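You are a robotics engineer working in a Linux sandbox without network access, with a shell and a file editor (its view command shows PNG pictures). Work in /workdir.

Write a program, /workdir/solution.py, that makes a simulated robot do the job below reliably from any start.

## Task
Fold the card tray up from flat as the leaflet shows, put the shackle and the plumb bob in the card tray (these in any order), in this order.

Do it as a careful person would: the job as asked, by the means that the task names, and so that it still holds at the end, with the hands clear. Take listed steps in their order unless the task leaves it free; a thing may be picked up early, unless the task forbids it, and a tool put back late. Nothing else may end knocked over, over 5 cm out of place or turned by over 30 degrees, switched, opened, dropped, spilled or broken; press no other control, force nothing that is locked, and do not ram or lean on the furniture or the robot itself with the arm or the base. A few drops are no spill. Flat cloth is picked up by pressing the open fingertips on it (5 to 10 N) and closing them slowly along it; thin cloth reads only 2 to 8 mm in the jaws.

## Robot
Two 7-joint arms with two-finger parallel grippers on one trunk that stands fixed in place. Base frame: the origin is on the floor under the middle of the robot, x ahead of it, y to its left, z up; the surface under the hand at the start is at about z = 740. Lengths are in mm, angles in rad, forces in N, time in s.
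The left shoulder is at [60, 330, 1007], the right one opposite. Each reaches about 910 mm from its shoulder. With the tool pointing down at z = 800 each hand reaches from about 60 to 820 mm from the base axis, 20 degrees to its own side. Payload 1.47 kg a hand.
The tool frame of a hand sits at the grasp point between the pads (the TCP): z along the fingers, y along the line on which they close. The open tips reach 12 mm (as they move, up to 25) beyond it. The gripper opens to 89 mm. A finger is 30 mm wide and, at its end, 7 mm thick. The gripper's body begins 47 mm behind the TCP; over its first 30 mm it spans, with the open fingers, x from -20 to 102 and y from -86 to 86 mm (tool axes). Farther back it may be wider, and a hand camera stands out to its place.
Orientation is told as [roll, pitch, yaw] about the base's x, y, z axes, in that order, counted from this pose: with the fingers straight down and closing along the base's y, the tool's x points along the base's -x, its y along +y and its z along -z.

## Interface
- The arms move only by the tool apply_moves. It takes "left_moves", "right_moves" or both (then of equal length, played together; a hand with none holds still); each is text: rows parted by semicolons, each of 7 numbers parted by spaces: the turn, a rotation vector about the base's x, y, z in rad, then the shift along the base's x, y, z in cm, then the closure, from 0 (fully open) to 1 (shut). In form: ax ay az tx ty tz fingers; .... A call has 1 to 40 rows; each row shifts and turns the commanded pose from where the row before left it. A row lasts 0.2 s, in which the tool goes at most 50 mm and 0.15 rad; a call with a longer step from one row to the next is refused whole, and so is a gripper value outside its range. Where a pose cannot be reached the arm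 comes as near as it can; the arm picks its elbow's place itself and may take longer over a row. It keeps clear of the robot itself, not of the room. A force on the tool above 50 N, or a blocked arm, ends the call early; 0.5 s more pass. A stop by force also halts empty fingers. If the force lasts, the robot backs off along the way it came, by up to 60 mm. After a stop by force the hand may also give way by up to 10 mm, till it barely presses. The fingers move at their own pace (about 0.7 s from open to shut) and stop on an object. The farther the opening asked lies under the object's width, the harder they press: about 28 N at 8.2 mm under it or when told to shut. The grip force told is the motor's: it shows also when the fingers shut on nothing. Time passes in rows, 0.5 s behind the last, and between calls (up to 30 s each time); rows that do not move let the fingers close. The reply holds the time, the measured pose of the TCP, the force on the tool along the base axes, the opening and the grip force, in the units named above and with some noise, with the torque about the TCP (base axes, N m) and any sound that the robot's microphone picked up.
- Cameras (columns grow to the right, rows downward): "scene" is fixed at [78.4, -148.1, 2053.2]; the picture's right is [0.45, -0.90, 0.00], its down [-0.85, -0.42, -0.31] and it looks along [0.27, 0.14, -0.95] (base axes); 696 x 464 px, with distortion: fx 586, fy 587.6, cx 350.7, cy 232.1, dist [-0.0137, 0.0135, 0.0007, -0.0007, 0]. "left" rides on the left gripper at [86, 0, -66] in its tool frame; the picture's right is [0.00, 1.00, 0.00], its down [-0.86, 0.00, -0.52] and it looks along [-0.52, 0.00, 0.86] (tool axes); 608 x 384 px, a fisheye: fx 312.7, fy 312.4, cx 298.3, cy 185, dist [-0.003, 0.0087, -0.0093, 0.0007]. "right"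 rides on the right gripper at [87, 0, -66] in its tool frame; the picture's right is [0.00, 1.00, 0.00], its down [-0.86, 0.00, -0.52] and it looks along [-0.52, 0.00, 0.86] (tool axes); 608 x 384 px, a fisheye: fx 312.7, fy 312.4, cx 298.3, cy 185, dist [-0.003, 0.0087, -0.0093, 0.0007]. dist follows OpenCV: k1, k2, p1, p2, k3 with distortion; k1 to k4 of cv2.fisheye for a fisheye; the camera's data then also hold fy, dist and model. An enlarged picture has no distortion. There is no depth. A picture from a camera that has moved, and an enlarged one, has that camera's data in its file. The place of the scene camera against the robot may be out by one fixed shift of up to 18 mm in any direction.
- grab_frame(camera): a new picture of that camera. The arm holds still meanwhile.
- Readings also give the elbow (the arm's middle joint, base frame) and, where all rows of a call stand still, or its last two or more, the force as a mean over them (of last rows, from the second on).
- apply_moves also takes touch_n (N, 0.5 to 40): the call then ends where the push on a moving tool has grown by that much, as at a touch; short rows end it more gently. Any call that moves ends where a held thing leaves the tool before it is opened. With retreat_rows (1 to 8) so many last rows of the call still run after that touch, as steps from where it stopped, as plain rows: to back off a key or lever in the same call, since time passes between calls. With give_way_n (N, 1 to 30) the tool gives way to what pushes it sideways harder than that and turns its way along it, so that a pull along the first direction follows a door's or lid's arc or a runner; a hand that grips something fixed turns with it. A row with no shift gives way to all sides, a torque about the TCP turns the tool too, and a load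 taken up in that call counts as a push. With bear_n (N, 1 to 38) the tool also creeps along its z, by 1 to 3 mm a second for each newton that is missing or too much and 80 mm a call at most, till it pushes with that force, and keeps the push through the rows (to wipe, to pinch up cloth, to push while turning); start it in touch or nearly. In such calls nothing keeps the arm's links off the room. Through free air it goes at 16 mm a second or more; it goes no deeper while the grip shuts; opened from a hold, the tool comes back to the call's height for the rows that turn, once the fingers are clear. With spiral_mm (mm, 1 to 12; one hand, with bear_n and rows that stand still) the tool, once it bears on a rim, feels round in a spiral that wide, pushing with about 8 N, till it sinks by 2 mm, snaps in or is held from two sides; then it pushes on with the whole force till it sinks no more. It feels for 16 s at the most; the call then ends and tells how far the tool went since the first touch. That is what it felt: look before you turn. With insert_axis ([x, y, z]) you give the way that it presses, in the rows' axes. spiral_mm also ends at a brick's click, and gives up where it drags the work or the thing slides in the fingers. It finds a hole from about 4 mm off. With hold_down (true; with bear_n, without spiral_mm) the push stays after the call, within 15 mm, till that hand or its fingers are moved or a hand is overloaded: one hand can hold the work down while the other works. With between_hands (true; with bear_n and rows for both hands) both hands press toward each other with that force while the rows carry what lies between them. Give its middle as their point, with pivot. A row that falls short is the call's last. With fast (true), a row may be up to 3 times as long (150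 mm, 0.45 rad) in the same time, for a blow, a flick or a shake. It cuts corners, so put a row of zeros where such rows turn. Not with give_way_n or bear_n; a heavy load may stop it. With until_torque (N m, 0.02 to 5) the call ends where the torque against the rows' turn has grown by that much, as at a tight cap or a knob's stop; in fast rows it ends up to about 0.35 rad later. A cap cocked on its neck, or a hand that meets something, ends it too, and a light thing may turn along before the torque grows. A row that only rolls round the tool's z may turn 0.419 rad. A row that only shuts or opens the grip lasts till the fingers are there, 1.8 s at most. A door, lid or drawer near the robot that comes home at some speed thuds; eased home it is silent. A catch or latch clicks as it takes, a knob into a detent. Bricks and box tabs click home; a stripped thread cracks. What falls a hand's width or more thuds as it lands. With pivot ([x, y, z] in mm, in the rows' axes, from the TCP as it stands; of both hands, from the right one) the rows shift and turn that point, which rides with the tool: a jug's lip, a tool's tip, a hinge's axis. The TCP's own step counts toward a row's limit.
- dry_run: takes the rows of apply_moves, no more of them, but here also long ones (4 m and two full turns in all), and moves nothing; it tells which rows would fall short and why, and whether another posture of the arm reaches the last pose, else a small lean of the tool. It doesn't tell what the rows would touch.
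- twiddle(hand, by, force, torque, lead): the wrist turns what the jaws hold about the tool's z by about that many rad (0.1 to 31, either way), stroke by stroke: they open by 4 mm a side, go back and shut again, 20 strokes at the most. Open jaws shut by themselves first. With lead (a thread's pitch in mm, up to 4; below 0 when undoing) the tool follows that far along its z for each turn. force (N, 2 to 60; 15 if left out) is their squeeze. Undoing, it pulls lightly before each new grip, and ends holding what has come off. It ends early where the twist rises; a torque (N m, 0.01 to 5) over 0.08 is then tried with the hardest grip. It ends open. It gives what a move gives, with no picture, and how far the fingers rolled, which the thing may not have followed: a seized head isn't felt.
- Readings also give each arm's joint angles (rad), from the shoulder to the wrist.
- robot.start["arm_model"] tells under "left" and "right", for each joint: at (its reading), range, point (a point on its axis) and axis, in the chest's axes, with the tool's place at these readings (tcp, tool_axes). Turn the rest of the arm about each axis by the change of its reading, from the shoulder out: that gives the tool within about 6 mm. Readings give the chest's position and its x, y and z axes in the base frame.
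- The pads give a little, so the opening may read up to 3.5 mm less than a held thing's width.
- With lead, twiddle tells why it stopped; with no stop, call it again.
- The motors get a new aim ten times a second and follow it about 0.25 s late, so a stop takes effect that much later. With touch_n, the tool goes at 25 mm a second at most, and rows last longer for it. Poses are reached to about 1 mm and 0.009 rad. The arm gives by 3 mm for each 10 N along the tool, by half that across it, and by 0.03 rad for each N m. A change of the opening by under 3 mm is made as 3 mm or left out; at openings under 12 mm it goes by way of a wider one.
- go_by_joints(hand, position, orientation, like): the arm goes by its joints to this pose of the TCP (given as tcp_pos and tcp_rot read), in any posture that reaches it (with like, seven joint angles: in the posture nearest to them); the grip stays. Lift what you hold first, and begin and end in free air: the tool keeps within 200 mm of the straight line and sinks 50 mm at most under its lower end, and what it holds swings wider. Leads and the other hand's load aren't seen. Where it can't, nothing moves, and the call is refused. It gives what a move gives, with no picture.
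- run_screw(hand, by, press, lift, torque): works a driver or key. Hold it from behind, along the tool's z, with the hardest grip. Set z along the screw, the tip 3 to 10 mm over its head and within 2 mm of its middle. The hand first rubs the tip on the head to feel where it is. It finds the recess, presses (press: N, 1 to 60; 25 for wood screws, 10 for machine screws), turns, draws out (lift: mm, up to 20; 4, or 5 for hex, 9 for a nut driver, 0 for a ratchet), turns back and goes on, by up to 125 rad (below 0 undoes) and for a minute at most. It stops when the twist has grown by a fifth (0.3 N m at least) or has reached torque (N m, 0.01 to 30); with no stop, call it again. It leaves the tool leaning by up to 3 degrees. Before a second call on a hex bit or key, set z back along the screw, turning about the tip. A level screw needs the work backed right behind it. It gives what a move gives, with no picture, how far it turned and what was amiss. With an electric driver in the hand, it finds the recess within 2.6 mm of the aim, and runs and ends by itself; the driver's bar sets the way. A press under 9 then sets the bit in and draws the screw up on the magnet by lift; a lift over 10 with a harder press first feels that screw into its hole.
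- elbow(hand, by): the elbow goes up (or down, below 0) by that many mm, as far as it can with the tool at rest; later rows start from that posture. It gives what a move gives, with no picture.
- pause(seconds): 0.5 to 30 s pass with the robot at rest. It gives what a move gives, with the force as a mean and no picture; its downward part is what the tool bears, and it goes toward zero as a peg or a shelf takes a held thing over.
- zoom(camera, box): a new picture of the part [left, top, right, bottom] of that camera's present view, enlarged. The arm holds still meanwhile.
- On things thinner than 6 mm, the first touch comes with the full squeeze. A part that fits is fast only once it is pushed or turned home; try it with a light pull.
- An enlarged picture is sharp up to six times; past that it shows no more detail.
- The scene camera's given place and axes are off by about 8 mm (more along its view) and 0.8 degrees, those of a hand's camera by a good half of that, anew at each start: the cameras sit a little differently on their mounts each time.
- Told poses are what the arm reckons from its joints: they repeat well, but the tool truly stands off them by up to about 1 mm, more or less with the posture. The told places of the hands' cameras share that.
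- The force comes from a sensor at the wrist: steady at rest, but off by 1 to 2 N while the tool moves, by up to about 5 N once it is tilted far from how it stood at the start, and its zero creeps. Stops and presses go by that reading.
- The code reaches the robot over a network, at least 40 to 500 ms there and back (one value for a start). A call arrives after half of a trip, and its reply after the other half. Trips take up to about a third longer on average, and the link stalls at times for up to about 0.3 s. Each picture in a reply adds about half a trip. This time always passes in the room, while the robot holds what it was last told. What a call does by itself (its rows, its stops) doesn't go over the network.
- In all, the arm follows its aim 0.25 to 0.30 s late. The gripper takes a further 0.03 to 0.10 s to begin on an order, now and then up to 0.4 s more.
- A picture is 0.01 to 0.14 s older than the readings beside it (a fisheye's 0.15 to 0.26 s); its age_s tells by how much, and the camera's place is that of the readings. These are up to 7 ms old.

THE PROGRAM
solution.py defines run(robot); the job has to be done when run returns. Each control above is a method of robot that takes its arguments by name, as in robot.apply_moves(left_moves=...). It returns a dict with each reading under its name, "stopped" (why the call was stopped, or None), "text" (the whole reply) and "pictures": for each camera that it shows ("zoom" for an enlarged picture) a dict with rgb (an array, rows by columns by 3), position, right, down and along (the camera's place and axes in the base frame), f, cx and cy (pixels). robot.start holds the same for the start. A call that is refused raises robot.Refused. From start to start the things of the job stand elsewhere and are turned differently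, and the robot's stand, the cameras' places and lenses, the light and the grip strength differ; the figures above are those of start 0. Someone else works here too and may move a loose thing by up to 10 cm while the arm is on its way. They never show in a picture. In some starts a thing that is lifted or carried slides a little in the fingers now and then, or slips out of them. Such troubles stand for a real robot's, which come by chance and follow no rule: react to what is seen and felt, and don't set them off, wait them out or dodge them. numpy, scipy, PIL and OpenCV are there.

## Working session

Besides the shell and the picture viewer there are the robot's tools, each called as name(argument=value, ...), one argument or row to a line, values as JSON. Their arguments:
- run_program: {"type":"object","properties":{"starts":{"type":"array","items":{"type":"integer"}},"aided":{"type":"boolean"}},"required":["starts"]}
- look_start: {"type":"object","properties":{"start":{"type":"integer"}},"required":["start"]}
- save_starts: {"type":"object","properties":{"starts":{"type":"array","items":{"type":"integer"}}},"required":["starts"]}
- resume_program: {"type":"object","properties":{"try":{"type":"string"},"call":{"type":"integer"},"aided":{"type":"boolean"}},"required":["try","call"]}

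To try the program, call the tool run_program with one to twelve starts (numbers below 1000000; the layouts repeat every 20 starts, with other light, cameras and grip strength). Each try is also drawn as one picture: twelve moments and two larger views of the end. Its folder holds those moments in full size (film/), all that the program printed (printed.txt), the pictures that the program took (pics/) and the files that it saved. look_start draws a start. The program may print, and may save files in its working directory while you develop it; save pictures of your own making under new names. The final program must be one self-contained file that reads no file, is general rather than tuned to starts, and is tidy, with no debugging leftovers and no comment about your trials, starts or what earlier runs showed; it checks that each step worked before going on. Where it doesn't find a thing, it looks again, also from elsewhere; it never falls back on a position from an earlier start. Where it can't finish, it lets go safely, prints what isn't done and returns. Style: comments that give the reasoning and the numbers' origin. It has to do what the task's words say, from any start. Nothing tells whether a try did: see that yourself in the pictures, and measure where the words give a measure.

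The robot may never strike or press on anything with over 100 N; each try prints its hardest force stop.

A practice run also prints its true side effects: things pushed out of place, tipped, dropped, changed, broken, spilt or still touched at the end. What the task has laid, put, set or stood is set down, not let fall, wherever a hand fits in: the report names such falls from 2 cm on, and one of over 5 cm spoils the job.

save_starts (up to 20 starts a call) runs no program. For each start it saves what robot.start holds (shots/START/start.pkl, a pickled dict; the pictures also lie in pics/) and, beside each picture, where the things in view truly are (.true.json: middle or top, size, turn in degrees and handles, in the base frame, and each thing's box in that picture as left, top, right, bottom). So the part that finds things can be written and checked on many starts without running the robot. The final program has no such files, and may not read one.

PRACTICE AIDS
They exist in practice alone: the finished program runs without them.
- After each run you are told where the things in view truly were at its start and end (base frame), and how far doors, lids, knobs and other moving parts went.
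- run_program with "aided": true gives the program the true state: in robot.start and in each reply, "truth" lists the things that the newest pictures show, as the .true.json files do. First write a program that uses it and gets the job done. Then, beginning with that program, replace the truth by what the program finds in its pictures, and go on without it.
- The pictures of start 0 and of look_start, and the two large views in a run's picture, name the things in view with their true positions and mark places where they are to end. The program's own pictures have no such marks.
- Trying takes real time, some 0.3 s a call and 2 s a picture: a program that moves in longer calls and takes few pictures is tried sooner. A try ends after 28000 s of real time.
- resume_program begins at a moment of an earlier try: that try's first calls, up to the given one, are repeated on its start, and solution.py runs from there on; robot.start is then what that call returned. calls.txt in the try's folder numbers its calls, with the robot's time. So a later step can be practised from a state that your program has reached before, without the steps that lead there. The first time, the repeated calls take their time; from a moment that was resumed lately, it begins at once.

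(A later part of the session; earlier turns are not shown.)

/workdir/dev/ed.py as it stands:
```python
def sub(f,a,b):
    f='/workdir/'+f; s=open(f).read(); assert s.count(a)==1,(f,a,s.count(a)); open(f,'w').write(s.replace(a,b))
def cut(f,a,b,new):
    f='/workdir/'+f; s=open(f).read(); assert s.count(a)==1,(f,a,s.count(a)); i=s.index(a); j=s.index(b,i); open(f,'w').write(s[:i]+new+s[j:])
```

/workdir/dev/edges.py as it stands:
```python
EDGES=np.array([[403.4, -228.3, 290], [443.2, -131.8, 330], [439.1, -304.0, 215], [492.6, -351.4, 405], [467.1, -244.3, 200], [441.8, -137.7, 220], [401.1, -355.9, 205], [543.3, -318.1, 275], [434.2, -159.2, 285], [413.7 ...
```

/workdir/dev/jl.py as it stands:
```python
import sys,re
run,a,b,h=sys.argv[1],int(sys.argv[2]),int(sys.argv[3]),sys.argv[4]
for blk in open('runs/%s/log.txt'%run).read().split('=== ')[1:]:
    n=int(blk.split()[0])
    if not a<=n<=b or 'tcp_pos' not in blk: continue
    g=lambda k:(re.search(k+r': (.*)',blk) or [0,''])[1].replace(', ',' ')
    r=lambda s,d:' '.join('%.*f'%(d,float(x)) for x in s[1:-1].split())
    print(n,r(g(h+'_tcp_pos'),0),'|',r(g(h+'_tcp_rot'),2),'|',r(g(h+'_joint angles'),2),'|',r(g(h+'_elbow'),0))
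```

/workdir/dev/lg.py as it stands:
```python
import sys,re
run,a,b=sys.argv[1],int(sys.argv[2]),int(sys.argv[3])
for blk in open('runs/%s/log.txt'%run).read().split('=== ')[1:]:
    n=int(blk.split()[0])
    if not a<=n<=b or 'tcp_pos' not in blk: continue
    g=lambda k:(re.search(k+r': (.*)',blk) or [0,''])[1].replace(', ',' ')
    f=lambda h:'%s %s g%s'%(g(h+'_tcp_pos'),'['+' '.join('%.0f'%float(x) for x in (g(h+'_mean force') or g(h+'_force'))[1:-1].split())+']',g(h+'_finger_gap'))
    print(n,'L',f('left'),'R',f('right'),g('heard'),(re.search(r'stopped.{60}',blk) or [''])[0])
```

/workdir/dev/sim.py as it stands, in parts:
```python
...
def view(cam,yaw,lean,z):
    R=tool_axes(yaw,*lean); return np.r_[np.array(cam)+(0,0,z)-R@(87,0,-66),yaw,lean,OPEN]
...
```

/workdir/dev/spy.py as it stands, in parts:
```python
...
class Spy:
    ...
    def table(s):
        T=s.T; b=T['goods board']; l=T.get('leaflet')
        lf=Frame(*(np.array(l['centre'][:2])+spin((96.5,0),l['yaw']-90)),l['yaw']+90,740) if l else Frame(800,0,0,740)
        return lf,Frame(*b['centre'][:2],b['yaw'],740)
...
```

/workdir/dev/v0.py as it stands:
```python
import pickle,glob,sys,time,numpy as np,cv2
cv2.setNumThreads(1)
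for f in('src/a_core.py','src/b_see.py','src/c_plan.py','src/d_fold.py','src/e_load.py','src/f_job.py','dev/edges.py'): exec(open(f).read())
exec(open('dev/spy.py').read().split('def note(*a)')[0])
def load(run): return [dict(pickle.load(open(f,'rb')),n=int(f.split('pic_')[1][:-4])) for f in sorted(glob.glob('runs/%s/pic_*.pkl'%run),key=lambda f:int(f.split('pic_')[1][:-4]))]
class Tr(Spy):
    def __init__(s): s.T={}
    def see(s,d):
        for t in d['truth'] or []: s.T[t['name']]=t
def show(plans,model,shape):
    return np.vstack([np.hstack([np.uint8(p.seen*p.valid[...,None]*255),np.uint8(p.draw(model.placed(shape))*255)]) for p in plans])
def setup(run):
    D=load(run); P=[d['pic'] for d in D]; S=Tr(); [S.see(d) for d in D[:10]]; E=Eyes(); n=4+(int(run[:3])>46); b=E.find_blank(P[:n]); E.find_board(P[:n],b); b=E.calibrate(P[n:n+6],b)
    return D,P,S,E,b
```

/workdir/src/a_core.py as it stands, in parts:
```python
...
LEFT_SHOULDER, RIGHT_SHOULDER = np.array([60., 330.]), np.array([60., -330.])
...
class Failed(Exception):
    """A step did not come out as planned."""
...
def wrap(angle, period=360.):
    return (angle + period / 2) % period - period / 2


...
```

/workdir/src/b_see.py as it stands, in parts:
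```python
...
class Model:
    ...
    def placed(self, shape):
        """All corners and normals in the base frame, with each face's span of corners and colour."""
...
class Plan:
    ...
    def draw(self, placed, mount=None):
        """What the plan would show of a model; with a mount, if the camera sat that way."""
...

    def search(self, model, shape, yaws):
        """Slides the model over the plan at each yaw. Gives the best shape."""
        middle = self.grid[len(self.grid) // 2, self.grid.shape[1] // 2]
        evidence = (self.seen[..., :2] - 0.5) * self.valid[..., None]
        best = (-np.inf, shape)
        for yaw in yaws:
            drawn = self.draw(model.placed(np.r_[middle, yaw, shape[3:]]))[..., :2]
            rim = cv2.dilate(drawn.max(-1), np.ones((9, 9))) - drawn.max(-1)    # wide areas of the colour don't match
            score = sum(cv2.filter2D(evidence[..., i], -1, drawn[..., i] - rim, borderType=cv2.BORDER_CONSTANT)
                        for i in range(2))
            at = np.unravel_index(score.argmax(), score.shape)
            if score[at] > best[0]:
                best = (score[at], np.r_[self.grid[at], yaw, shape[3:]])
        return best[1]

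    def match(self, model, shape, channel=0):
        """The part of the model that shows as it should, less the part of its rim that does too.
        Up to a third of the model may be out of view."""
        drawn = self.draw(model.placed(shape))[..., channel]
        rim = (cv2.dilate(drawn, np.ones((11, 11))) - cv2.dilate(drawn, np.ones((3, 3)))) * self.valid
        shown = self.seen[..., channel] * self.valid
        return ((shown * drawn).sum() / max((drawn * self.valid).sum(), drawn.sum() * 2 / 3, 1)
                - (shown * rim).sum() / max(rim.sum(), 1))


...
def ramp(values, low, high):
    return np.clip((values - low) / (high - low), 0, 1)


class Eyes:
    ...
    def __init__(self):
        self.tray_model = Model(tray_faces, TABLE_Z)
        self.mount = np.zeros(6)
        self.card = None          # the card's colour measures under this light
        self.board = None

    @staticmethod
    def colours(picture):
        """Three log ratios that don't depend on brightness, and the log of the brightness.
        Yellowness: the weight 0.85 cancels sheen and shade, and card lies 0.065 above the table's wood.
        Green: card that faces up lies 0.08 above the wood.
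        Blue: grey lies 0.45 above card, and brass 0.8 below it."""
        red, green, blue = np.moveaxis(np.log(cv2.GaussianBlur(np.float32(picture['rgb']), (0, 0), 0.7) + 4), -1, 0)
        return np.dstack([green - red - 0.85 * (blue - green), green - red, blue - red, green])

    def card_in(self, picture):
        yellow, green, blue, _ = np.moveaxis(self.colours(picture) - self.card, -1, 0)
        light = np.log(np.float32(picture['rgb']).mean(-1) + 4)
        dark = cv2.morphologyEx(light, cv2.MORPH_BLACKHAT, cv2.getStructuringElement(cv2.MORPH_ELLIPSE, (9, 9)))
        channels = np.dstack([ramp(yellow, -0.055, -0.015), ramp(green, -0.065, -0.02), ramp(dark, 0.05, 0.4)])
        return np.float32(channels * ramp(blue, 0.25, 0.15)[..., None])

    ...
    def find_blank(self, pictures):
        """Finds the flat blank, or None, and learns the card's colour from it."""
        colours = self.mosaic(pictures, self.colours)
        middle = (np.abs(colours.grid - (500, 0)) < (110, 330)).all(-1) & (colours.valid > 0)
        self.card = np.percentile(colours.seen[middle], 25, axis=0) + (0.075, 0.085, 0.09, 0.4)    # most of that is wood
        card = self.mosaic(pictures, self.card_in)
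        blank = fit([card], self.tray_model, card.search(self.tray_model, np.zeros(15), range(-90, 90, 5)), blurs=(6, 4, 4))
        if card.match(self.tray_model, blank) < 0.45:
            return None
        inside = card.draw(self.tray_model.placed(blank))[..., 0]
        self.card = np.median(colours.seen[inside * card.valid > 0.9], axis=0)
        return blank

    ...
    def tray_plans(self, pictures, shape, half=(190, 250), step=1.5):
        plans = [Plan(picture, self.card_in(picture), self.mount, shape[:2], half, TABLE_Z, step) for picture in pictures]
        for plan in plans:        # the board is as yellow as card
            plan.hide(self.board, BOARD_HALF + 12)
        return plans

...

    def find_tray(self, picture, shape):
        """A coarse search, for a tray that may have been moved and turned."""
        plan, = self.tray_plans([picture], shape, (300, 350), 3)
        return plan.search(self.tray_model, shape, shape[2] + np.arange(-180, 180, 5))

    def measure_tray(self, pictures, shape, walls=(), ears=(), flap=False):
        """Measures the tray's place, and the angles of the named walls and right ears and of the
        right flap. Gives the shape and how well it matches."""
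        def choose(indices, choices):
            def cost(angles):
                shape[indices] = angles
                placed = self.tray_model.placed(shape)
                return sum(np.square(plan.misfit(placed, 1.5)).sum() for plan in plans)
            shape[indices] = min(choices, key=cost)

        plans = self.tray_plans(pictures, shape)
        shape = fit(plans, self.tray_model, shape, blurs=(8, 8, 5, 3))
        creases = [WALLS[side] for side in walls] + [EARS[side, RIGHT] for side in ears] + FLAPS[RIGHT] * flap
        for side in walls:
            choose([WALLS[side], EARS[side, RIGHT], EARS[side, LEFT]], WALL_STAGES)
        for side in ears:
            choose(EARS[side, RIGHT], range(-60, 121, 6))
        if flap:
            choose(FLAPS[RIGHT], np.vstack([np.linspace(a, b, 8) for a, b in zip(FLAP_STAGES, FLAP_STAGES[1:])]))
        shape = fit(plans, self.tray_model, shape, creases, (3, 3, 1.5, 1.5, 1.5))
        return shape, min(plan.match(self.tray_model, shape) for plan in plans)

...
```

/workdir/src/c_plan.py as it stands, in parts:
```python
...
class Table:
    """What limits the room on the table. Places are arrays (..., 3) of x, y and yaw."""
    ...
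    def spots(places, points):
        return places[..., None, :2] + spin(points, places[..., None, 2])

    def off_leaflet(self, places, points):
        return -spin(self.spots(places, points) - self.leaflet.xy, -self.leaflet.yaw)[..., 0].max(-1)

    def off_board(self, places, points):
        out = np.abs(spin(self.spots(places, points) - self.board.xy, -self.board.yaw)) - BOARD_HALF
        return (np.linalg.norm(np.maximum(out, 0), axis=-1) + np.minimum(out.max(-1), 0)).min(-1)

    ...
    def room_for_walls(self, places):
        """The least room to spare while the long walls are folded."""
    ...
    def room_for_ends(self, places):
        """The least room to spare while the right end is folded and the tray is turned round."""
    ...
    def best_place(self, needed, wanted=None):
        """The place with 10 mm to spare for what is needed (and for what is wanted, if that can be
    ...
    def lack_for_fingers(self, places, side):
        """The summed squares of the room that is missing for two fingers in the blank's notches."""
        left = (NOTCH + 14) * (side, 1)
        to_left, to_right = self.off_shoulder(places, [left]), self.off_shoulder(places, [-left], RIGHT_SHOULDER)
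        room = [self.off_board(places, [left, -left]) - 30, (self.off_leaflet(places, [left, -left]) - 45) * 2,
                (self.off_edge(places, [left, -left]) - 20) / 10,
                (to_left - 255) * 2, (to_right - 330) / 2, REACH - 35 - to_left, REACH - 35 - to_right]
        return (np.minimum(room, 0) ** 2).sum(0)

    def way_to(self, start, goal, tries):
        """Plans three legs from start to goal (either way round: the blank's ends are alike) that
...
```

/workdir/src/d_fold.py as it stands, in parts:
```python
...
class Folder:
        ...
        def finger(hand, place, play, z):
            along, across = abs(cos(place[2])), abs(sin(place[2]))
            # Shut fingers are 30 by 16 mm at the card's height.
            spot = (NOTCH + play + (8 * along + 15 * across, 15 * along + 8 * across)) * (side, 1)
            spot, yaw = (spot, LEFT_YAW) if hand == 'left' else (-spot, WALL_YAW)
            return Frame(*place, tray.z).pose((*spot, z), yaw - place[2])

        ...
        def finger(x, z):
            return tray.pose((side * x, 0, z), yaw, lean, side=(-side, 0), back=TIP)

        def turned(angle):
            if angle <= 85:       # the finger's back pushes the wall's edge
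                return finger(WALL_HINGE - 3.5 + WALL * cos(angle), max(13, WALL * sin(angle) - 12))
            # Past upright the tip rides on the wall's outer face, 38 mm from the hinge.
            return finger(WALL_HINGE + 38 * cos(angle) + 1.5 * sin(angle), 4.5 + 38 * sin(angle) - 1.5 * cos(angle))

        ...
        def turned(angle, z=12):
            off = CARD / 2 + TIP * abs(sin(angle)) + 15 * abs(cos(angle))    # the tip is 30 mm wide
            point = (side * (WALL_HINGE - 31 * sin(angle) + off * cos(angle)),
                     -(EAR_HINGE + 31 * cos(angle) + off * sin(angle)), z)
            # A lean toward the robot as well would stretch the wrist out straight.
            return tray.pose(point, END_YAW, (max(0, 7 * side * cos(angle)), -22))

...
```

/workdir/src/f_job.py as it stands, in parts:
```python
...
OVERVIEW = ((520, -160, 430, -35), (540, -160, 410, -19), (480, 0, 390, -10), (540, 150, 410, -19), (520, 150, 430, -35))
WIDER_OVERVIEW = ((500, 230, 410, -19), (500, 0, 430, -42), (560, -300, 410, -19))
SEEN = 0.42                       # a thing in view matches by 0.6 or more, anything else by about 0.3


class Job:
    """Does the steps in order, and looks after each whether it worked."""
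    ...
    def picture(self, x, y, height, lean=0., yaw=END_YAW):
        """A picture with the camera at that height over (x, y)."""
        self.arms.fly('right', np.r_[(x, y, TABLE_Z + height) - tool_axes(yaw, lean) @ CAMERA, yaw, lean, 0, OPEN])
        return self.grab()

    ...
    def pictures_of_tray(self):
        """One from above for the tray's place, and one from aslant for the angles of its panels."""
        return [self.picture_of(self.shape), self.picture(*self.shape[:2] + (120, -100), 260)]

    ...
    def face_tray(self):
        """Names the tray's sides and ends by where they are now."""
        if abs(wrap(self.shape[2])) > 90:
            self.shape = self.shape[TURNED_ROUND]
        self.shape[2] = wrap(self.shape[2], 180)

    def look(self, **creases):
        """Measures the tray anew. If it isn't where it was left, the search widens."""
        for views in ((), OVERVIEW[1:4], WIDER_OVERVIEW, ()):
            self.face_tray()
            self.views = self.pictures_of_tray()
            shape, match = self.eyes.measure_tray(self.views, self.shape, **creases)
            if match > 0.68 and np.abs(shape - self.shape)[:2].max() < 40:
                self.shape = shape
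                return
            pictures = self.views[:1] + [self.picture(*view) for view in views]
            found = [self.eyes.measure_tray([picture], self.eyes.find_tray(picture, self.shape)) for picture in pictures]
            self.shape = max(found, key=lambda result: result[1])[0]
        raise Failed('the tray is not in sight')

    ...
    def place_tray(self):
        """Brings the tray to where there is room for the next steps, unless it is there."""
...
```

```bash
cd /workdir; cat > /tmp/e.py <<'E'
exec(open('dev/ed.py').read())
f='src/b_see.py'
sub(f,'''        """Slides the model over the plan at each yaw. Gives the best shape."""''','''        """Slides the model over the plan at each yaw. Gives the best shape; of two that are
        nearly as good, the one with the yaw nearer to the given shape's."""''')
sub(f,'''            at = np.unravel_index(score.argmax(), score.shape)
''','''            score -= loyalty * np.abs(score) * (abs(wrap(yaw - shape[2])) > 90)
            at = np.unravel_index(score.argmax(), score.shape)
''')
sub(f,'def search(self, model, shape, yaws):','def search(self, model, shape, yaws, loyalty=0.):')
sub(f,'''Gives the best shape; of two that are
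        nearly as good, the one with the yaw nearer to the given shape's."""''','''Gives the best shape. One that faces the
        other way than the given shape has to be better by the part `loyalty`."""''')
sub(f,'''    def match(self, model, shape, channel=0):
        """The part of the model that shows as it should, less the part of its rim that does too.
        Up to a third of the model may be out of view."""
        drawn = self.draw(model.placed(shape))[..., channel]
        rim = (cv2.dilate(drawn, np.ones((11, 11))) - cv2.dilate(drawn, np.ones((3, 3)))) * self.valid
''','''    def match(self, model, shape, channel=0, slack=1):
        """The part of the model that shows as it should, less the part of its rim that does too.
        The rim begins `slack` cells out. Up to a third of the model may be out of view."""
        drawn = self.draw(model.placed(shape))[..., channel]
        inner, outer = (cv2.dilate(drawn, np.ones((2 * cells + 1,) * 2)) for cells in (slack, slack + 4))
        rim = (outer - inner) * self.valid
''')
sub(f,'''        self.card = None          # the card's colour measures under this light
''','''        self.card = None          # the card's colour measures under this light
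        self.contrast = 0.07      # how much yellower than the table's wood it is
''')
sub(f,'''and card lies 0.065 above the table's wood.''','''and card lies 0.05 to 0.08 above the wood.''')
sub(f,'''        channels = np.dstack([ramp(yellow, -0.055, -0.015), ramp(green, -0.065, -0.02), ramp(dark, 0.05, 0.4)])
''','''        channels = np.dstack([ramp(yellow / self.contrast, -0.75, -0.2), ramp(green, -0.065, -0.02), ramp(dark, 0.05, 0.4)])
''')
sub(f,'''        self.card = np.median(colours.seen[inside * card.valid > 0.9], axis=0)
''','''        around = cv2.dilate(inside, np.ones((31, 31))) - inside
        self.card, wood = (np.median(colours.seen[part * card.valid > 0.9], axis=0) for part in (inside, around))
        self.contrast = np.clip(self.card[0] - wood[0], 0.045, 0.075)
''')
sub(f,'''    def find_tray(self, picture, shape):
        """A coarse search, for a tray that may have been moved and turned."""
        plan, = self.tray_plans([picture], shape, (300, 350), 3)
        return plan.search(self.tray_model, shape, shape[2] + np.arange(-180, 180, 5))

''','''    def find_tray(self, pictures, shape, **creases):
        """Measures the tray where it was left, and also where a coarse search of the first picture
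        puts it, in case it has been moved. Gives the better shape and how well it matches."""
        plan, = self.tray_plans(pictures[:1], shape, (300, 350), 3)
        elsewhere = plan.search(self.tray_model, shape, shape[2] + np.arange(-180, 180, 5), 0.1)
        found = self.measure_tray(pictures, shape, **creases)
        if (np.abs(elsewhere - found[0])[:3] > (8, 8, 5)).any():
            other = self.measure_tray(pictures, elsewhere, **creases)
            if other[1] > found[1] + 0.03:
                return other
        return found

''')
sub(f,'min(plan.match(self.tray_model, shape) for plan in plans)','plans[0].match(self.tray_model, shape, slack=4)')
f='src/f_job.py'
cut(f,'''        for views in ((), OVERVIEW[1:4], WIDER_OVERVIEW, ()):''','''        raise Failed('the tray is not in sight')''','''        elsewhere = [OVERVIEW[1:4], WIDER_OVERVIEW]
        for _ in range(5):
            self.face_tray()
            self.views = self.pictures_of_tray()
            shape, match = self.eyes.find_tray(self.views, self.shape, **creases)
            if match > TRAY_SEEN and (np.abs(shape - self.shape)[:3] < 40).all():
                self.shape = shape
                return
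            if match < TRAY_SEEN and elsewhere:
                found = [self.eyes.find_tray([self.picture(*view)], self.shape) for view in elsewhere.pop(0)]
                shape, match = max(found, key=lambda result: result[1])
            if match > TRAY_SEEN:     # creases are measured only in pictures that are aimed at the tray
                self.shape[:3] = shape[:3]
''')
sub(f,'''anything else by about 0.3
''','''anything else by about 0.3
TRAY_SEEN = 0.5                   # the tray matches by 0.8, and by 0.65 with both things in it
''')
f='src/c_plan.py'
sub(f,'''        room = [self.off_board(places, [left, -left]) - 30, (self.off_leaflet(places, [left, -left]) - 45) * 2,
''','''        # Seen from above, each arm is a line from its shoulder to its finger.
        left_arm = np.linspace(LEFT_SHOULDER, self.spots(places, [left]), 6, axis=-2)[..., 2:, :]
        right_arm = np.linspace(RIGHT_SHOULDER, self.spots(places, [-left]), 6, axis=-3)[..., 2:, :, :]
        room = [(np.linalg.norm(left_arm - right_arm, axis=-1).min((-2, -1)) - 190) * 3,
                self.off_board(places, [left, -left]) - 30, (self.off_leaflet(places, [left, -left]) - 45) * 2,
''')
E
python /tmp/e.py; sed -n '/def look/,/def let_go/p' src/f_job.py; cat dev/ed.py dev/p1.py
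```

```text
    def look(self, **creases):
        """Measures the tray anew. If it isn't where it was left, the search widens."""
        elsewhere = [OVERVIEW[1:4], WIDER_OVERVIEW]
        for _ in range(5):
            self.face_tray()
            self.views = self.pictures_of_tray()
            shape, match = self.eyes.find_tray(self.views, self.shape, **creases)
            if match > TRAY_SEEN and (np.abs(shape - self.shape)[:3] < 40).all():
                self.shape = shape
                return
            if match < TRAY_SEEN and elsewhere:
                found = [self.eyes.find_tray([self.picture(*view)], self.shape) for view in elsewhere.pop(0)]
                shape, match = max(found, key=lambda result: result[1])
            if match > TRAY_SEEN:     # creases are measured only in pictures that are aimed at the tray
                self.shape[:3] = shape[:3]
        raise Failed('the tray is not in sight')

    def let_go(self):
def sub(f,a,b):
    f='/workdir/'+f; s=open(f).read(); assert s.count(a)==1,(f,a,s.count(a)); open(f,'w').write(s.replace(a,b))
def cut(f,a,b,new):
    f='/workdir/'+f; s=open(f).read(); assert s.count(a)==1,(f,a,s.count(a)); i=s.index(a); j=s.index(b,i); open(f,'w').write(s[:i]+new+s[j:])
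exec(open('dev/v0.py').read())
L={100:(287,(678,157,5),(432,-199,-52),(468,108,-46)),102:(239,(614,-21,-11),(379,-280,-36),(471,98,-10)),104:(239,(568,148,5),(509,-180,21),(434,123,4)),106:(188,(560,-52,-15),(395,-307,-48),(354,-24,-19)),108:(290,(578,308,20),(455,-225,-48),(447,186,19)),111:(188,(473,-11,-13),(407,-198,-43),(330,248,-25)),112:(188,(570,219,12),(417,-163,21),(402,145,41)),116:(191,(559,-11,-11),(405,-134,25),(417,185,-50)),3:(389,(691,232,11),(672,-284,-93),(573,42,-19))}
for k,(e,l,b,now) in L.items():
    T=Table(e,Frame(*l,740),Frame(*b,740)); g=T.best_place(T.room_for_walls,T.room_for_ends); ge=T.best_place(T.room_for_ends,T.room_for_ends); now=np.array(now,float)
    print(k,g,'%.0f %.0f'%(T.room_for_walls(g),T.room_for_ends(g)),ge,'%.0f'%T.room_for_ends(ge),end=' ')
    for n in range(5):
        s,w=T.way_to(now,g,n); print('|',s,w[-1].round(),'%.0f'%T.lack_for_fingers(w,s).max(),end=' '); now=w[-1]
        if np.abs(now-g).max()<1: break
    print()
```

```bash
cd /workdir; cat dev/edges.py | cut -c1-900; ls shots | tr '\n' ' '; ls shots/3 shots/3/pics; grep -h "^survey" runs/04[78]*/notes.txt | cut -c1-60 | sort -u
```

```text
EDGES=np.array([[403.4, -228.3, 290], [443.2, -131.8, 330], [439.1, -304.0, 215], [492.6, -351.4, 405], [467.1, -244.3, 200], [441.8, -137.7, 220], [401.1, -355.9, 205], [543.3, -318.1, 275], [434.2, -159.2, 285], [413.7, -207.5, 230], [441.6, -139.0, 275], [488.3, -66.6, 195], [433.2, -163.4, 150], [439.6, -144.9, 270], [426.5, -179.1, 270], [485.6, -222.6, 285], [524.1, -86.4, 205], [400.5, -232.3, 250], [378.1, -101.4, 300], [434.5, -159.3, 225]])
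0 1 10 11 12 13 14 15 16 17 18 19 2 3 4 5 6 7 8 9 shots/3:
pics
start.pkl

shots/3/pics:
000_left.json
000_left.png
000_left.true.json
000_right.json
000_right.png
000_right.true.json
000_scene.json
000_scene.png
000_scene.true.json
survey edge 188 lf 471,-11,-13 board 407,-198,-43 mount [-4.
survey edge 188 lf 473,-11,-13 board 407,-198,-43 mount [-4.
survey edge 188 lf 560,-52,-15 board 395,-307,-48 mount [ -1
survey edge 188 lf 570,219,12 board 417,-163,21 mount [ 7.2 
survey edge 188 lf 570,219,12 board 417,-163,21 mount [ 7.3 
survey edge 191 lf 559,-11,-11 board 405,-134,25 mount [ 0.8
survey edge 191 lf 559,-11,-11 board 405,-134,25 mount [ 0.9
survey edge 239 lf 568,148,5 board 509,-180,21 mount [-3.4 -
survey edge 239 lf 614,-21,-11 board 379,-280,-36 mount [-0.
survey edge 287 lf 678,157,5 board 432,-199,-52 mount [-0.2 
survey edge 287 lf 708,110,1 board 463,-259,-51 mount [  1.8
survey edge 290 lf 578,308,20 board 455,-225,-48 mount [-3.5
survey edge 338 lf 760,111,1 board 467,-190,2 mount [ 6.1 -2
survey edge 389 lf 691,232,11 board 666,-287,87 mount [-3.8 
```

```bash
cd /workdir; cat > dev/p2.py <<'E'
exec(open('dev/v0.py').read())
import json
np.set_printoptions(precision=0,suppress=True)
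KN={0:287,1:338,2:239,3:389,4:239,6:188,7:287,8:290,11:188,12:188,16:191}
for k in (map(int,sys.argv[1:]) if sys.argv[1:] else range(20)):
    S=Tr()
    for c in('left','right','scene'):
        j=json.load(open('shots/%d/pics/000_%s.true.json'%(k,c))); S.see(dict(truth=j if isinstance(j,list) else j.get('things') or j.get('truth')))
    if 'goods board' not in S.T or 'card tray' not in S.T: print(k,'missing',list(S.T)); continue
    lf,bo=S.table(); c=S.T['card tray']; now=np.r_[c['centre'][:2],wrap(c['yaw']-90,180)]
    T=Table(KN.get(k,EDGES[k,2]),lf,bo); g=T.best_place(T.room_for_walls,T.room_for_ends); ge=T.best_place(T.room_for_ends,T.room_for_ends)
    print(k,now,g,'%.0f %.0f'%(T.room_for_walls(g),T.room_for_ends(g)),ge,'%.0f'%T.room_for_ends(ge),end=' '); t=time.time()
    for n in range(6):
        if (np.abs(now-g)<(30,40,6)).all() and T.room_for_walls(now)>min(T.room_for_walls(g)-8,2): break
        s,w=T.way_to(now,g,n); print('|',s,w[-1].round(),'%.0f'%T.lack_for_fingers(w,s).max(),end=' '); d=w[-1]-w[0]; now=w[-1].copy(); now[:2]-=d[:2]/max(np.linalg.norm(d[:2]),1e-6)*min(5,np.linalg.norm(d[:2])); now[2]=wrap(now[2],180)
    print('%.1fs'%(time.time()-t))
E
python dev/p2.py
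```

```text
0 [467. 109. -45.] [435. 155.   4.] 37 11 [435. 155.   4.] 11 | 1 [435. 155.   4.] 0 0.7s
1 [533. 151.  59.] [440. 165.   4.] 14 12 [440. 165.   4.] 12 | 1 [456.  93.  59.] 0 | -1 [440. 165.   4.] 73 1.4s
2 [471.  99. -10.] [440. 150.   4.] 83 24 [440. 150.   4.] 24 | 1 [440. 150.   4.] 0 0.3s
3 [572.  41. -20.] [490. 125.   4.] 13 10 [470. 140.   4.] 12 | 1 [490. 125.   4.] 0 0.4s
4 [434. 123.   4.] [380. 155.   4.] 12 12 [390. 155.   0.] 13 | 1 [380. 155.   4.] 0 0.4s
5 [394. 151.  86.] [440. 165.   4.] 36 11 [440. 165.   4.] 11 | -1 [440. 165.   4.] 13022 0.8s
6 [354. -24. -19.] [395. 175.   0.] 24 10 [395. 175.   0.] 10 | -1 [369.  67. -16.] 0 | 1 [395. 175.   0.] 0 0.7s
7 [437. 122.  83.] [440. 150.   4.] 65 24 [440. 150.   4.] 24 | 1 [434. 157.  80.] 137 | 1 [412. 110.  78.] 138 | 1 [434. 146.  74.] 148 | -1 [440. 150.   4.] 1602 2.9s
8 [447. 186.  19.] [440. 150.   4.] 53 24 [440. 150.   4.] 24 | -1 [440. 150.   4.] 0 0.3s
9 [429. 146.  25.] [440. 165.   4.] 36 11 [440. 165.   4.] 11 | -1 [440. 165.   4.] 1 0.4s
10 [529. 156.   3.] [440. 150.   4.] 45 24 [440. 150.   4.] 24 | 1 [440. 150.   4.] 0 0.4s
11 [329. 248. -25.] [330. 165.   8.] 10 -40 [310. 210.  -4.] 10 | 1 [330. 165.   8.] 0 0.3s
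12 [402. 146.  41.] [380. 195.   4.] 9 11 [395. 195.   0.] 10 | 1 [422. 112.  41.] 0 | -1 [398. 160.   4.] 529 | 1 [380. 195.   4.] 0 1.0s
13 [466. 168.  17.] [440. 155.   4.] 40 10 [435. 155.   4.] 11 | -1 [440. 155.   4.] 0 0.5s
14 [424.  98. -29.] [420. 175.   4.] 39 9 [420. 180.   4.] 12 | 1 [420. 175.   4.] 0 0.3s
15 [419. 111. -16.] [440. 165.   4.] 42 12 [440. 165.   4.] 12 | 1 [440. 165.   4.] 0 0.4s
16 [415. 184. -50.] [410. 205.   4.] 10 -24 [360. 220.   0.] 9 | -1 [367. 128. -50.] 0 | 1 [410. 205.   4.] 105 1.4s
17 [453.  83. -43.] [440. 150.   4.] 32 22 [440. 150.   4.] 22 | 1 [440. 150.   4.] 0 0.7s
18 [467. 138.  -2.] [440. 150.   4.] 52 24 [440. 150.   4.] 24 | 1 [440. 150.   4.] 0 0.4s
19 [474. 128. -27.] [440. 150.   4.] 40 24 [440. 150.   4.] 24 | 1 [440. 150.   4.] 0 0.4s
```

```bash
cd /workdir; python dev/lg.py 048_start107 45 56 | cut -c1-120 | sed -n '1p;3p;9,12p'; echo; python dev/lg.py 048_start101 44 96 | cut -c1-150 | sed -n '3p;10p;20p;21p;27p;34,40p'; echo; python dev/lg.py 045_start5 1 14 | cut -c1-120 | sed -n '4p;5p;11,14p'
```

```text
45 L [581.5 26.2 824.8] [0 0 -0] g0.0 R [292.0 217.7 825.4] [0 0 -0] g0.0  
47 L [579.3 26.5 764.8] [1 0 1] g0.0 R [292.6 218.3 773.3] [-0 0 -0] g0.0  stopped in row 4 (left hand): the force on th
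53 L [492.4 309.3 764.9] [0 0 -0] g0.0 R [386.1 -8.4 764.4] [-2 0 4] g0.0  
54 L [497.0 314.1 764.6] [-0 -0 0] g0.0 R [384.3 -12.8 764.3] [1 1 2] g0.0  
55 L [496.6 314.0 840.3] [-0 0 0] g0.0 R [382.4 -12.7 840.2] [0 0 0] g0.0  
56 L [359.8 422.0 969.4] [-1 1 0] g0.0 R [382.6 -12.8 840.0] [0 0 -0] g0.0  

46 L [710.2 135.0 773.5] [0 0 0] g0.0 R [356.3 166.3 772.2] [0 0 1] g0.0  
53 L [686.7 103.7 763.8] [-2 -0 4] g0.0 R [339.5 138.0 764.0] [0 -0 0] g0.0  
65 L [442.0 303.3 772.4] [0 -0 1] g0.0 R [599.2 -16.5 772.9] [0 -0 0] g0.0  
66 L [442.8 303.5 763.9] [-0 -0 2] g0.0 R [599.1 -16.6 773.0] [0 -0 0] g0.0  stopped in row 4 (left hand): the force on the tool changed by as m
72 L [384.3 267.0 764.0] [-0 -3 4] g0.0 R [539.2 -45.3 764.0] [-0 2 4] g0.0  
80 L [359.7 443.1 969.6] [0 -1 0] g0.0 R [495.0 11.4 934.1] [0 -0 0] g88.9  
82 L [359.7 443.1 969.5] [0 -0 0] g0.0 R [380.9 276.4 825.0] [0 -0 0] g0.0  
83 L [389.2 372.9 950.4] [0 -0 0] g0.0 R [381.0 276.2 824.9] [0 -0 0] g0.0  
84 L [391.3 374.1 977.7] [-3 2 19] g0.0 R [378.2 266.0 863.3] [4 3 -19] g0.0  
85 L [357.6 420.7 959.0] [0 -0 0] g0.0 R [381.2 276.5 890.9] [0 0 1] g0.0  
86 L [357.8 420.5 958.9] [0 -0 0] g0.0 R [381.6 276.8 917.2] [0 0 0] g88.9  
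87 L [357.8 420.4 958.9] [0 -1 1] g0.0 R [418.3 121.6 969.4] [-0 -0 0] g88.9  

4 L [359.8 500.1 969.9] [-0 0 -0] g0.0 R [469.8 66.7 1070.2] [0 -0 -0] g88.8  
6 L [359.8 500.0 969.9] [-0 0 -0] g0.0 R [469.7 -27.0 1070.3] [-0 0 0] g88.8  
```

```bash
cd /workdir; for r in 045_start5 045_start7 047_start101 047_start107 047_start112 047_start116; do echo $r; python dev/lg.py $r 1 110 | awk '{ if ($5+0<770 && $0 ~ /g0.0 R/ ) print }' | grep -v stopped| awk '$12+0<770' | cut -c1-100 | sed -n '1p;5p;6p;11p' ; done
```

```text
045_start5
25 L [541.8 64.0 764.3] [-0 0 1] g0.0 R [245.5 238.5 772.9] [0 -0 -1] g0.0  
30 L [493.1 324.1 764.4] [1 -1 3] g0.0 R [387.8 5.6 764.2] [-3 -1 4] g0.0  
31 L [496.1 327.3 764.3] [-1 -2 4] g0.0 R [385.1 2.2 764.3] [2 1 2] g0.0  
70 L [530.7 173.6 767.6] [-1 1 22] g0.0 R [336.8 158.3 778.3] [-1 -1 0] g44.4  
045_start7
047_start101
047_start107
047_start112
48 L [354.8 317.7 764.4] [-0 0 0] g0.0 R [449.8 -27.6 773.5] [0 0 0] g0.0  
53 L [376.6 294.1 764.4] [-1 -2 3] g0.0 R [470.4 -44.7 764.9] [0 1 2] g0.0  
67 L [257.4 202.4 764.2] [-0 0 0] g0.0 R [582.3 50.7 773.5] [-0 0 -0] g0.0  
86 L [457.1 344.7 764.2] [-0 -0 0] g0.0 R [381.6 -1.3 773.6] [0 0 0] g0.0  
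047_start116
48 L [490.7 347.5 763.9] [0 -0 0] g0.0 R [342.6 21.8 772.9] [-0 -0 0] g0.0  
53 L [474.3 358.1 763.9] [-1 -3 4] g0.0 R [327.5 40.2 764.3] [-0 2 2] g0.0  
67 L [492.1 350.0 764.0] [-0 -0 0] g0.0 R [326.9 33.6 772.7] [0 -0 0] g0.0  
86 L [496.0 348.9 763.8] [-0 -0 0] g0.0 R [318.5 41.0 772.6] [0 0 0] g0.0  
```

```bash
cd /workdir; sed -i 's/.min((-2, -1)) - 190) \* 3,/.min((-2, -1)) - 150) * 3,/' src/c_plan.py; python dev/p2.py 1 5 7 12 16; cat > dev/onlyslide.py <<'E'
Job.fold=lambda s: s.place_tray()
Job.load=lambda s: None
E
sed -i "s/_wrap(Eyes,'measure_tray'.*/_wrap(Eyes,'find_tray',lambda e,r,t,p,*a,**k: note('   m%d %s q%.2f %.0fs'%(len(p),I(r[0][:3]),r[1],t)) if r[1]<.7 or len(p)==1 else None)/" dev/spy.py; ./mkd dev/onlyslide.py
```

```text
1 [533. 151.  59.] [440. 165.   4.] 14 12 [440. 165.   4.] 12 | 1 [456.  93.  59.] 0 | -1 [440. 165.   4.] 73 1.3s
5 [394. 151.  86.] [440. 165.   4.] 36 11 [440. 165.   4.] 11 | -1 [440. 165.   4.] 1453 0.6s
7 [437. 122.  83.] [440. 150.   4.] 65 24 [440. 150.   4.] 24 | 1 [406.  99.  83.] 119 | -1 [440. 150.   4.] 155 1.4s
12 [402. 146.  41.] [380. 195.   4.] 9 11 [395. 195.   0.] 10 | 1 [422. 112.  41.] 0 | -1 [398. 160.   4.] 529 | 1 [380. 195.   4.] 0 1.0s
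16 [415. 184. -50.] [410. 205.   4.] 10 -24 [360. 220.   0.] 9 | -1 [374. 193. -50.] 0 | 1 [410. 205.   4.] 0 1.3s
```

run_program(
  starts=[101,105,107],
  aided=true,
)

```text
start 101: the program ran to its end; ended at 151 s after 82 calls; force stops 0; side effects: none; picture: runs/051_start101/film.png
truly, at the start (base frame, mm): card tray middle [533.0, 151.0, 741.0], turned 149.0 degrees; shackle middle [468.0, -139.0, 759.0], turned 2.0 degrees; card tray inside top [531.0, 148.0, 743.0], turned 149.0 degrees; plumb bob middle [472.0, -248.0, 761.0], turned 82.0 degrees; card tray right back ear middle [398.0, 139.0, 741.0], turned to -0.0 degrees (shut 90.0, open 0.0); card tray right outer wall middle [436.0, 209.0, 741.0], turned to 0.0 degrees (shut 90.0, open 0.0); card tray right wall top middle [413.0, 223.0, 741.0], turned to -0.0 degrees (shut 90.0, open 0.0); card tray right inner wall middle [390.0, 237.0, 741.0], turned to -0.0 degrees (shut 90.0, open 0.0); card tray back wall middle [492.0, 82.0, 741.0], turned to -0.0 degrees (shut 90.0, open 0.0); card tray right front ear middle [480.0, 275.0, 741.0], turned to -0.0 degrees (shut 90.0, open 0.0); card tray front wall middle [574.0, 220.0, 741.0], turned to -0.0 degrees (shut 90.0, open 0.0); card tray left back ear middle [586.0, 27.0, 741.0], turned to 0.0 degrees (shut 90.0, open 0.0); card tray left outer wall middle [630.0, 93.0, 741.0], turned to 0.0 degrees (shut 90.0, open 0.0); goods board middle [470.0, -193.0, 744.0], turned 2.0 degrees; card tray left front ear middle [668.0, 163.0, 741.0], turned to -0.0 degrees (shut 90.0, open 0.0); card tray left wall top middle [653.0, 79.0, 741.0], turned to -0.0 degrees (shut 90.0, open 0.0)
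truly, at the end (base frame, mm): card tray middle [433.0, 161.0, 742.0], turned 97.0 degrees; shackle middle [468.0, -139.0, 759.0], turned 2.0 degrees; card tray inside top [429.0, 160.0, 743.0], turned 97.0 degrees; plumb bob middle [472.0, -248.0, 761.0], turned 82.0 degrees; card tray left outer wall middle [447.0, 49.0, 742.0], turned to 0.0 degrees (shut 90.0, open 0.0); card tray left wall top middle [450.0, 22.0, 742.0], turned to 0.0 degrees (shut 90.0, open 0.0); card tray left front ear middle [525.0, 62.0, 742.0], turned to 0.0 degrees (shut 90.0, open 0.0); card tray left inner wall middle [454.0, -5.0, 742.0], turned to -0.0 degrees (shut 90.0, open 0.0); card tray left back ear middle [368.0, 42.0, 742.0], turned to 0.0 degrees (shut 90.0, open 0.0); card tray front wall middle [513.0, 171.0, 742.0], turned to 0.0 degrees (shut 90.0, open 0.0); card tray back wall middle [353.0, 151.0, 742.0], turned to 0.8 degrees (shut 90.0, open 0.0); card tray right inner wall middle [412.0, 326.0, 742.0], turned to 0.0 degrees (shut 90.0, open 0.0); card tray right wall top middle [415.0, 299.0, 742.0], turned to -0.0 degrees (shut 90.0, open 0.0); card tray right outer wall middle [419.0, 272.0, 742.0], turned to 0.0 degrees (shut 90.0, open 0.0); card tray right back ear middle [340.0, 259.0, 742.0], turned to 0.0 degrees (shut 90.0, open 0.0); card tray right front ear middle [498.0, 279.0, 742.0], turned to 0.0 degrees (shut 90.0, open 0.0)
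truly, parts that move: card tray right back ear turns from 90 (shut) to 0 (open) degrees: -0 at the start, -0 to -0 on the way, 0 at the end; card tray right outer wall turns from 90 (shut) to 0 (open) degrees: 0 at the start, 0 to 0 on the way, 0 at the end; card tray right wall top turns from 90 (shut) to 0 (open) degrees: -0 at the start, -0.1 to -0 on the way, -0 at the end; card tray right inner wall turns from 90 (shut) to 0 (open) degrees: -0 at the start, -0 to 0.1 on the way, 0 at the end; card tray back wall turns from 90 (shut) to 0 (open) degrees: -0 at the start, -0 to 0.8 on the way, 0.8 at the end; card tray right front ear turns from 90 (shut) to 0 (open) degrees: -0 at the start, -0 to -0 on the way, 0 at the end; card tray front wall turns from 90 (shut) to 0 (open) degrees: -0 at the start, -0 to -0 on the way, 0 at the end; card tray left back ear turns from 90 (shut) to 0 (open) degrees: 0 at the start, 0 to 0 on the way, 0 at the end

start 105: the program ran to its end; ended at 67 s after 46 calls; force stops 0; side effects: none; picture: runs/051_start105/film.png
truly, at the start (base frame, mm): card tray middle [393.0, 151.0, 741.0], turned 176.0 degrees; shackle middle [430.0, -142.0, 759.0], turned -87.0 degrees; card tray inside top [393.0, 147.0, 743.0], turned 176.0 degrees; plumb bob middle [321.0, -148.0, 761.0], turned -7.0 degrees; goods board middle [376.0, -145.0, 744.0], turned -87.0 degrees; card tray front wall middle [399.0, 232.0, 741.0], turned to -0.0 degrees (shut 90.0, open 0.0); card tray right front ear middle [290.0, 238.0, 741.0], turned to -0.0 degrees (shut 90.0, open 0.0); card tray left back ear middle [497.0, 65.0, 741.0], turned to 0.0 degrees (shut 90.0, open 0.0); card tray left front ear middle [508.0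, 223.0, 741.0], turned to -0.0 degrees (shut 90.0, open 0.0); card tray back wall middle [388.0, 71.0, 741.0], turned to -0.0 degrees (shut 90.0, open 0.0); card tray right outer wall middle [281.0, 159.0, 741.0], turned to -0.0 degrees (shut 90.0, open 0.0); card tray left outer wall middle [506.0, 143.0, 741.0], turned to 0.0 degrees (shut 90.0, open 0.0); card tray right wall top middle [254.0, 161.0, 741.0], turned to -0.0 degrees (shut 90.0, open 0.0); card tray left wall top middle [533.0, 141.0, 741.0], turned to -0.0 degrees (shut 90.0, open 0.0); card tray right inner wall middle [227.0, 163.0, 741.0], turned to -0.0 degrees (shut 90.0, open 0.0); card tray left inner wall middle [560.0, 140.0, 741.0], turned to -0.0 degrees (shut 90.0, open 0.0)
truly, at the end (base frame, mm): card tray middle [393.0, 151.0, 741.0], turned 176.0 degrees; shackle middle [430.0, -142.0, 759.0], turned -87.0 degrees; card tray inside top [393.0, 147.0, 743.0], turned 176.0 degrees; plumb bob middle [321.0, -148.0, 761.0], turned -7.0 degrees; card tray left front ear middle [508.0, 223.0, 741.0], turned to -0.0 degrees (shut 90.0, open 0.0); card tray left wall top middle [533.0, 141.0, 741.0], turned to -0.0 degrees (shut 90.0, open 0.0); card tray left inner wall middle [560.0, 140.0, 741.0], turned to -0.0 degrees (shut 90.0, open 0.0); card tray left outer wall middle [506.0, 143.0, 741.0], turned to 0.0 degrees (shut 90.0, open 0.0); card tray left back ear middle [497.0, 65.0, 741.0], turned to 0.0 degrees (shut 90.0, open 0.0); card tray front wall middle [399.0, 232.0, 741.0], turned to -0.0 degrees (shut 90.0, open 0.0); leaflet middle [744.0, 164.0, 873.0], turned -87.0 degrees; card tray back wall middle [388.0, 71.0, 741.0], turned to -0.0 degrees (shut 90.0, open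 0.0); card tray right front ear middle [290.0, 238.0, 741.0], turned to -0.0 degrees (shut 90.0, open 0.0); card tray right outer wall middle [281.0, 159.0, 741.0], turned to -0.0 degrees (shut 90.0, open 0.0); card tray right back ear middle [279.0, 80.0, 741.0], turned to -0.0 degrees (shut 90.0, open 0.0); card tray right wall top middle [254.0, 161.0, 741.0], turned to -0.0 degrees (shut 90.0, open 0.0)
truly, parts that move: card tray front wall turns from 90 (shut) to 0 (open) degrees: -0 at the start, -0 to -0 on the way, -0 at the end; card tray right front ear turns from 90 (shut) to 0 (open) degrees: -0 at the start, -0 to -0 on the way, -0 at the end; card tray left back ear turns from 90 (shut) to 0 (open) degrees: 0 at the start, 0 to 0 on the way, 0 at the end; card tray left front ear turns from 90 (shut) to 0 (open) degrees: -0 at the start, -0 to -0 on the way, -0 at the end; card tray back wall turns from 90 (shut) to 0 (open) degrees: -0 at the start, -0 to -0 on the way, -0 at the end; card tray right outer wall turns from 90 (shut) to 0 (open) degrees: -0 at the start, -0 to -0 on the way, -0 at the end; card tray left outer wall turns from 90 (shut) to 0 (open) degrees: 0 at the start, 0 to 0 on the way, 0 at the end; card tray right wall top turns from 90 (shut) to 0 (open) degrees: -0 at the start, -0 to -0 on the way, -0 at the end
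Broken off: right hand out of reach, approached as far as the arm can: row 13 (row 13: the arm is stretched; short by 19.0 mm and 0.122 rad)
Not done: the tray is not folded, the shackle is not in it, the plumb bob is not in it (right hand out of reach, approached as far as the arm can: row 3 (row 3: the arm is stretched; short by 27.0 mm and 0.0 rad)).

start 107: the program ran to its end; ended at 132 s after 82 calls; force stops 0; side effects: none; picture: runs/051_start107/film.png
truly, at the start (base frame, mm): card tray middle [437.0, 122.0, 741.0], turned 173.0 degrees; shackle middle [511.0, -230.0, 759.0], turned -51.0 degrees; card tray inside top [436.0, 118.0, 743.0], turned 173.0 degrees; plumb bob middle [427.0, -299.0, 761.0], turned 29.0 degrees; goods board middle [469.0, -264.0, 744.0], turned -51.0 degrees; card tray right outer wall middle [325.0, 136.0, 741.0], turned to -0.0 degrees (shut 90.0, open 0.0); card tray right back ear middle [318.0, 57.0, 741.0], turned to -0.0 degrees (shut 90.0, open 0.0); card tray back wall middle [426.0, 42.0, 741.0], turned to -0.0 degrees (shut 90.0, open 0.0); card tray right wall top middle [298.0, 140.0, 741.0], turned to -0.0 degrees (shut 90.0, open 0.0); card tray right inner wall middle [271.0, 143.0, 741.0], turned to -0.0 degrees (shut 90.0, open 0.0); card tray right front ear middle [338.0, 214.0, 741.0], turned to -0.0 degrees (shut 90.0, open 0.0); card tray front wall middle [447.0, 202.0, 741.0], turned to -0.0 degrees (shut 90.0, open 0.0); card tray left outer wall middle [548.0, 108.0, 741.0], turned to 0.0 degrees (shut 90.0, open 0.0); card tray left back ear middle [535.0, 29.0, 741.0], turned to 0.0 degrees (shut 90.0, open 0.0); card tray left front ear middle [555.0, 187.0, 741.0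], turned to -0.0 degrees (shut 90.0, open 0.0); card tray left wall top middle [575.0, 104.0, 741.0], turned to -0.0 degrees (shut 90.0, open 0.0)
truly, at the end (base frame, mm): card tray middle [430.0, 144.0, 742.0], turned 98.0 degrees; shackle middle [511.0, -230.0, 759.0], turned -51.0 degrees; card tray inside top [426.0, 144.0, 743.0], turned 98.0 degrees; plumb bob middle [427.0, -299.0, 761.0], turned 29.0 degrees; card tray left outer wall middle [447.0, 33.0, 742.0], turned to 0.0 degrees (shut 90.0, open 0.0); card tray left wall top middle [451.0, 6.0, 742.0], turned to -0.0 degrees (shut 90.0, open 0.0); card tray left front ear middle [525.0, 48.0, 742.0], turned to 0.0 degrees (shut 90.0, open 0.0); card tray left inner wall middle [454.0, -20.0, 742.0], turned to 0.0 degrees (shut 90.0, open 0.0); card tray left back ear middle [368.0, 25.0, 742.0], turned to 0.1 degrees (shut 90.0, open 0.0); card tray front wall middle [510.0, 156.0, 742.0], turned to 0.0 degrees (shut 90.0, open 0.0); card tray back wall middle [350.0, 133.0, 742.0], turned to 0.2 degrees (shut 90.0, open 0.0); card tray right inner wall middle [406.0, 309.0, 741.0], turned to 0.0 degrees (shut 90.0, open 0.0); card tray right wall top middle [410.0, 283.0, 742.0], turned to -0.0 degrees (shut 90.0, open 0.0); card tray right outer wall middle [414.0, 256.0, 742.0], turned to 0.0 degrees (shut 90.0, open 0.0); card tray right back ear middle [336.0, 241.0, 742.0], turned to 0.0 degrees (shut 90.0, open 0.0); card tray right front ear middle [493.0, 264.0, 742.0], turned to 0.0 degrees (shut 90.0, open 0.0)
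truly, parts that move: card tray right outer wall turns from 90 (shut) to 0 (open) degrees: -0 at the start, -0 to -0 on the way, 0 at the end; card tray right back ear turns from 90 (shut) to 0 (open) degrees: -0 at the start, -0 to -0 on the way, 0 at the end; card tray back wall turns from 90 (shut) to 0 (open) degrees: -0 at the start, -0 to 0.2 on the way, 0.2 at the end; card tray right wall top turns from 90 (shut) to 0 (open) degrees: -0 at the start, -0.1 to -0 on the way, -0 at the end; card tray right inner wall turns from 90 (shut) to 0 (open) degrees: -0 at the start, -0 to 0.1 on the way, 0 at the end; card tray right front ear turns from 90 (shut) to 0 (open) degrees: -0 at the start, -0 to -0 on the way, 0 at the end; card tray front wall turns from 90 (shut) to 0 (open) degrees: -0 at the start, -0 to -0 on the way, 0 at the end; card tray left outer wall turns from 90 (shut) to 0 (open) degrees: 0 at the start, 0 to 0 on the way, 0 at the end
```

```bash
cd /workdir; cat runs/051_start105/notes.txt | cut -c1-200; python dev/lg.py 051_start105 38 47 | cut -c1-150; python dev/jl.py 051_start105 40 46 right; cat runs/051_start10[17]/notes.txt | cut -c1-120
```

```text
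43 look @393,152,86 W0,0 E0,0 F0,0,0 | err [-0.1  0.6 -0.3] W-0,-0 E-0,0 F0,-0,-0 elb-362
survey edge 239 lf 652,121,2 board 371,-148,-87 mount [-0.6  0.  -4.5 -0.6  0.5  0.3] card 7,-16,-42,512 | err edge -46 lf 2/-1 board -5,-3/-0
end 46 67.4
38 L [359.7 499.9 970.1] [-0 0 0] g0.0 R [341.9 151.4 969.5] [-0 0 0] g88.8  
39 L [359.8 499.9 970.0] [0 0 -0] g0.0 R [342.0 151.4 969.4] [-0 0 0] g88.8  
41 L [360.1 499.7 970.0] [0 0 -0] g0.0 R [425.3 51.6 933.6] [-0 -0 0] g88.8  
42 L [360.1 499.7 970.0] [0 0 -0] g0.0 R [425.5 51.5 933.5] [0 -0 0] g88.8  
44 L [359.9 499.9 970.1] [0 0 -0] g0.0 R [542.3 203.0 847.8] [0 0 0] g0.0  
45 L [359.8 499.9 986.1] [0 0 -0] g0.0 R [541.0 201.2 862.7] [0 -0 0] g0.0  
46 L [359.8 500.2 1002.4] [1 0 0] g0.0 R [539.9 200.1 871.7] [0 0 0] g0.0  
41 425 52 934 | -0.00 0.00 -3.14 | 0.76 0.22 0.05 1.86 -0.01 1.06 0.81 | 142 -248 1281
42 426 52 934 | 0.00 0.00 3.14 | 0.76 0.22 0.05 1.86 -0.01 1.06 0.81 | 142 -248 1281
44 542 203 848 | 0.00 0.00 -1.69 | 0.80 1.28 0.19 0.37 -0.18 1.50 -0.58 | 259 -111 1043
45 541 201 863 | 0.00 0.00 -1.69 | 0.80 1.25 0.19 0.37 -0.18 1.52 -0.58 | 258 -112 1049
46 540 200 872 | 0.00 0.00 -1.69 | 0.81 1.18 0.11 0.48 -0.10 1.48 -0.59 | 257 -116 1072
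43 look @533,151,59 W0,0 E0,0 F0,0,0 | err [ 0.2  0.2 -0.1] W-0,-0 E-0,0 F0,-0,-0 elb-357
survey edge 338 lf 760,111,1 board 467,-190,2 mount [ 5.4 -3.2 -7.9  0.2  0.2  0.1] card 7,-13,-38,510 | err edge 108 lf
   slide to 456,93,59
62 look @461,105,63 W0,0 E0,0 F0,0,0 | err [ 0.3  0.3 -0.2] W0,-0 E0,0 F0,0,0 
   slide to 440,165,4
82 look @432,161,7 W0,0 E0,0 F0,0,0 | err [-0.7 -0.3  0.1] W0,1 E0,0 F0,0,-0 
end 82 150.3
43 look @436,122,83 W0,0 E0,0 F0,0,0 | err [-1.   0.1 -0.2] W-0,-0 E-0,0 F0,-0,-0 elb-464
survey edge 287 lf 708,110,1 board 463,-259,-51 mount [  2.6  -1.4 -12.3  -0.5  -0.   -0. ] card 8,-13,-39,516 | err edg
   slide to 405,99,83
62 look @408,103,84 W0,0 E0,0 F0,0,0 | err [-0.5  0.3 -0.2] W-0,-0 E0,0 F0,-0,-0 J4<3.0
   slide to 440,150,4
82 look @430,145,8 W0,0 E0,0 F0,0,0 | err [-0.2  0.8  0.1] W0,0 E0,0 F0,-0,0 
end 82 132.1
```

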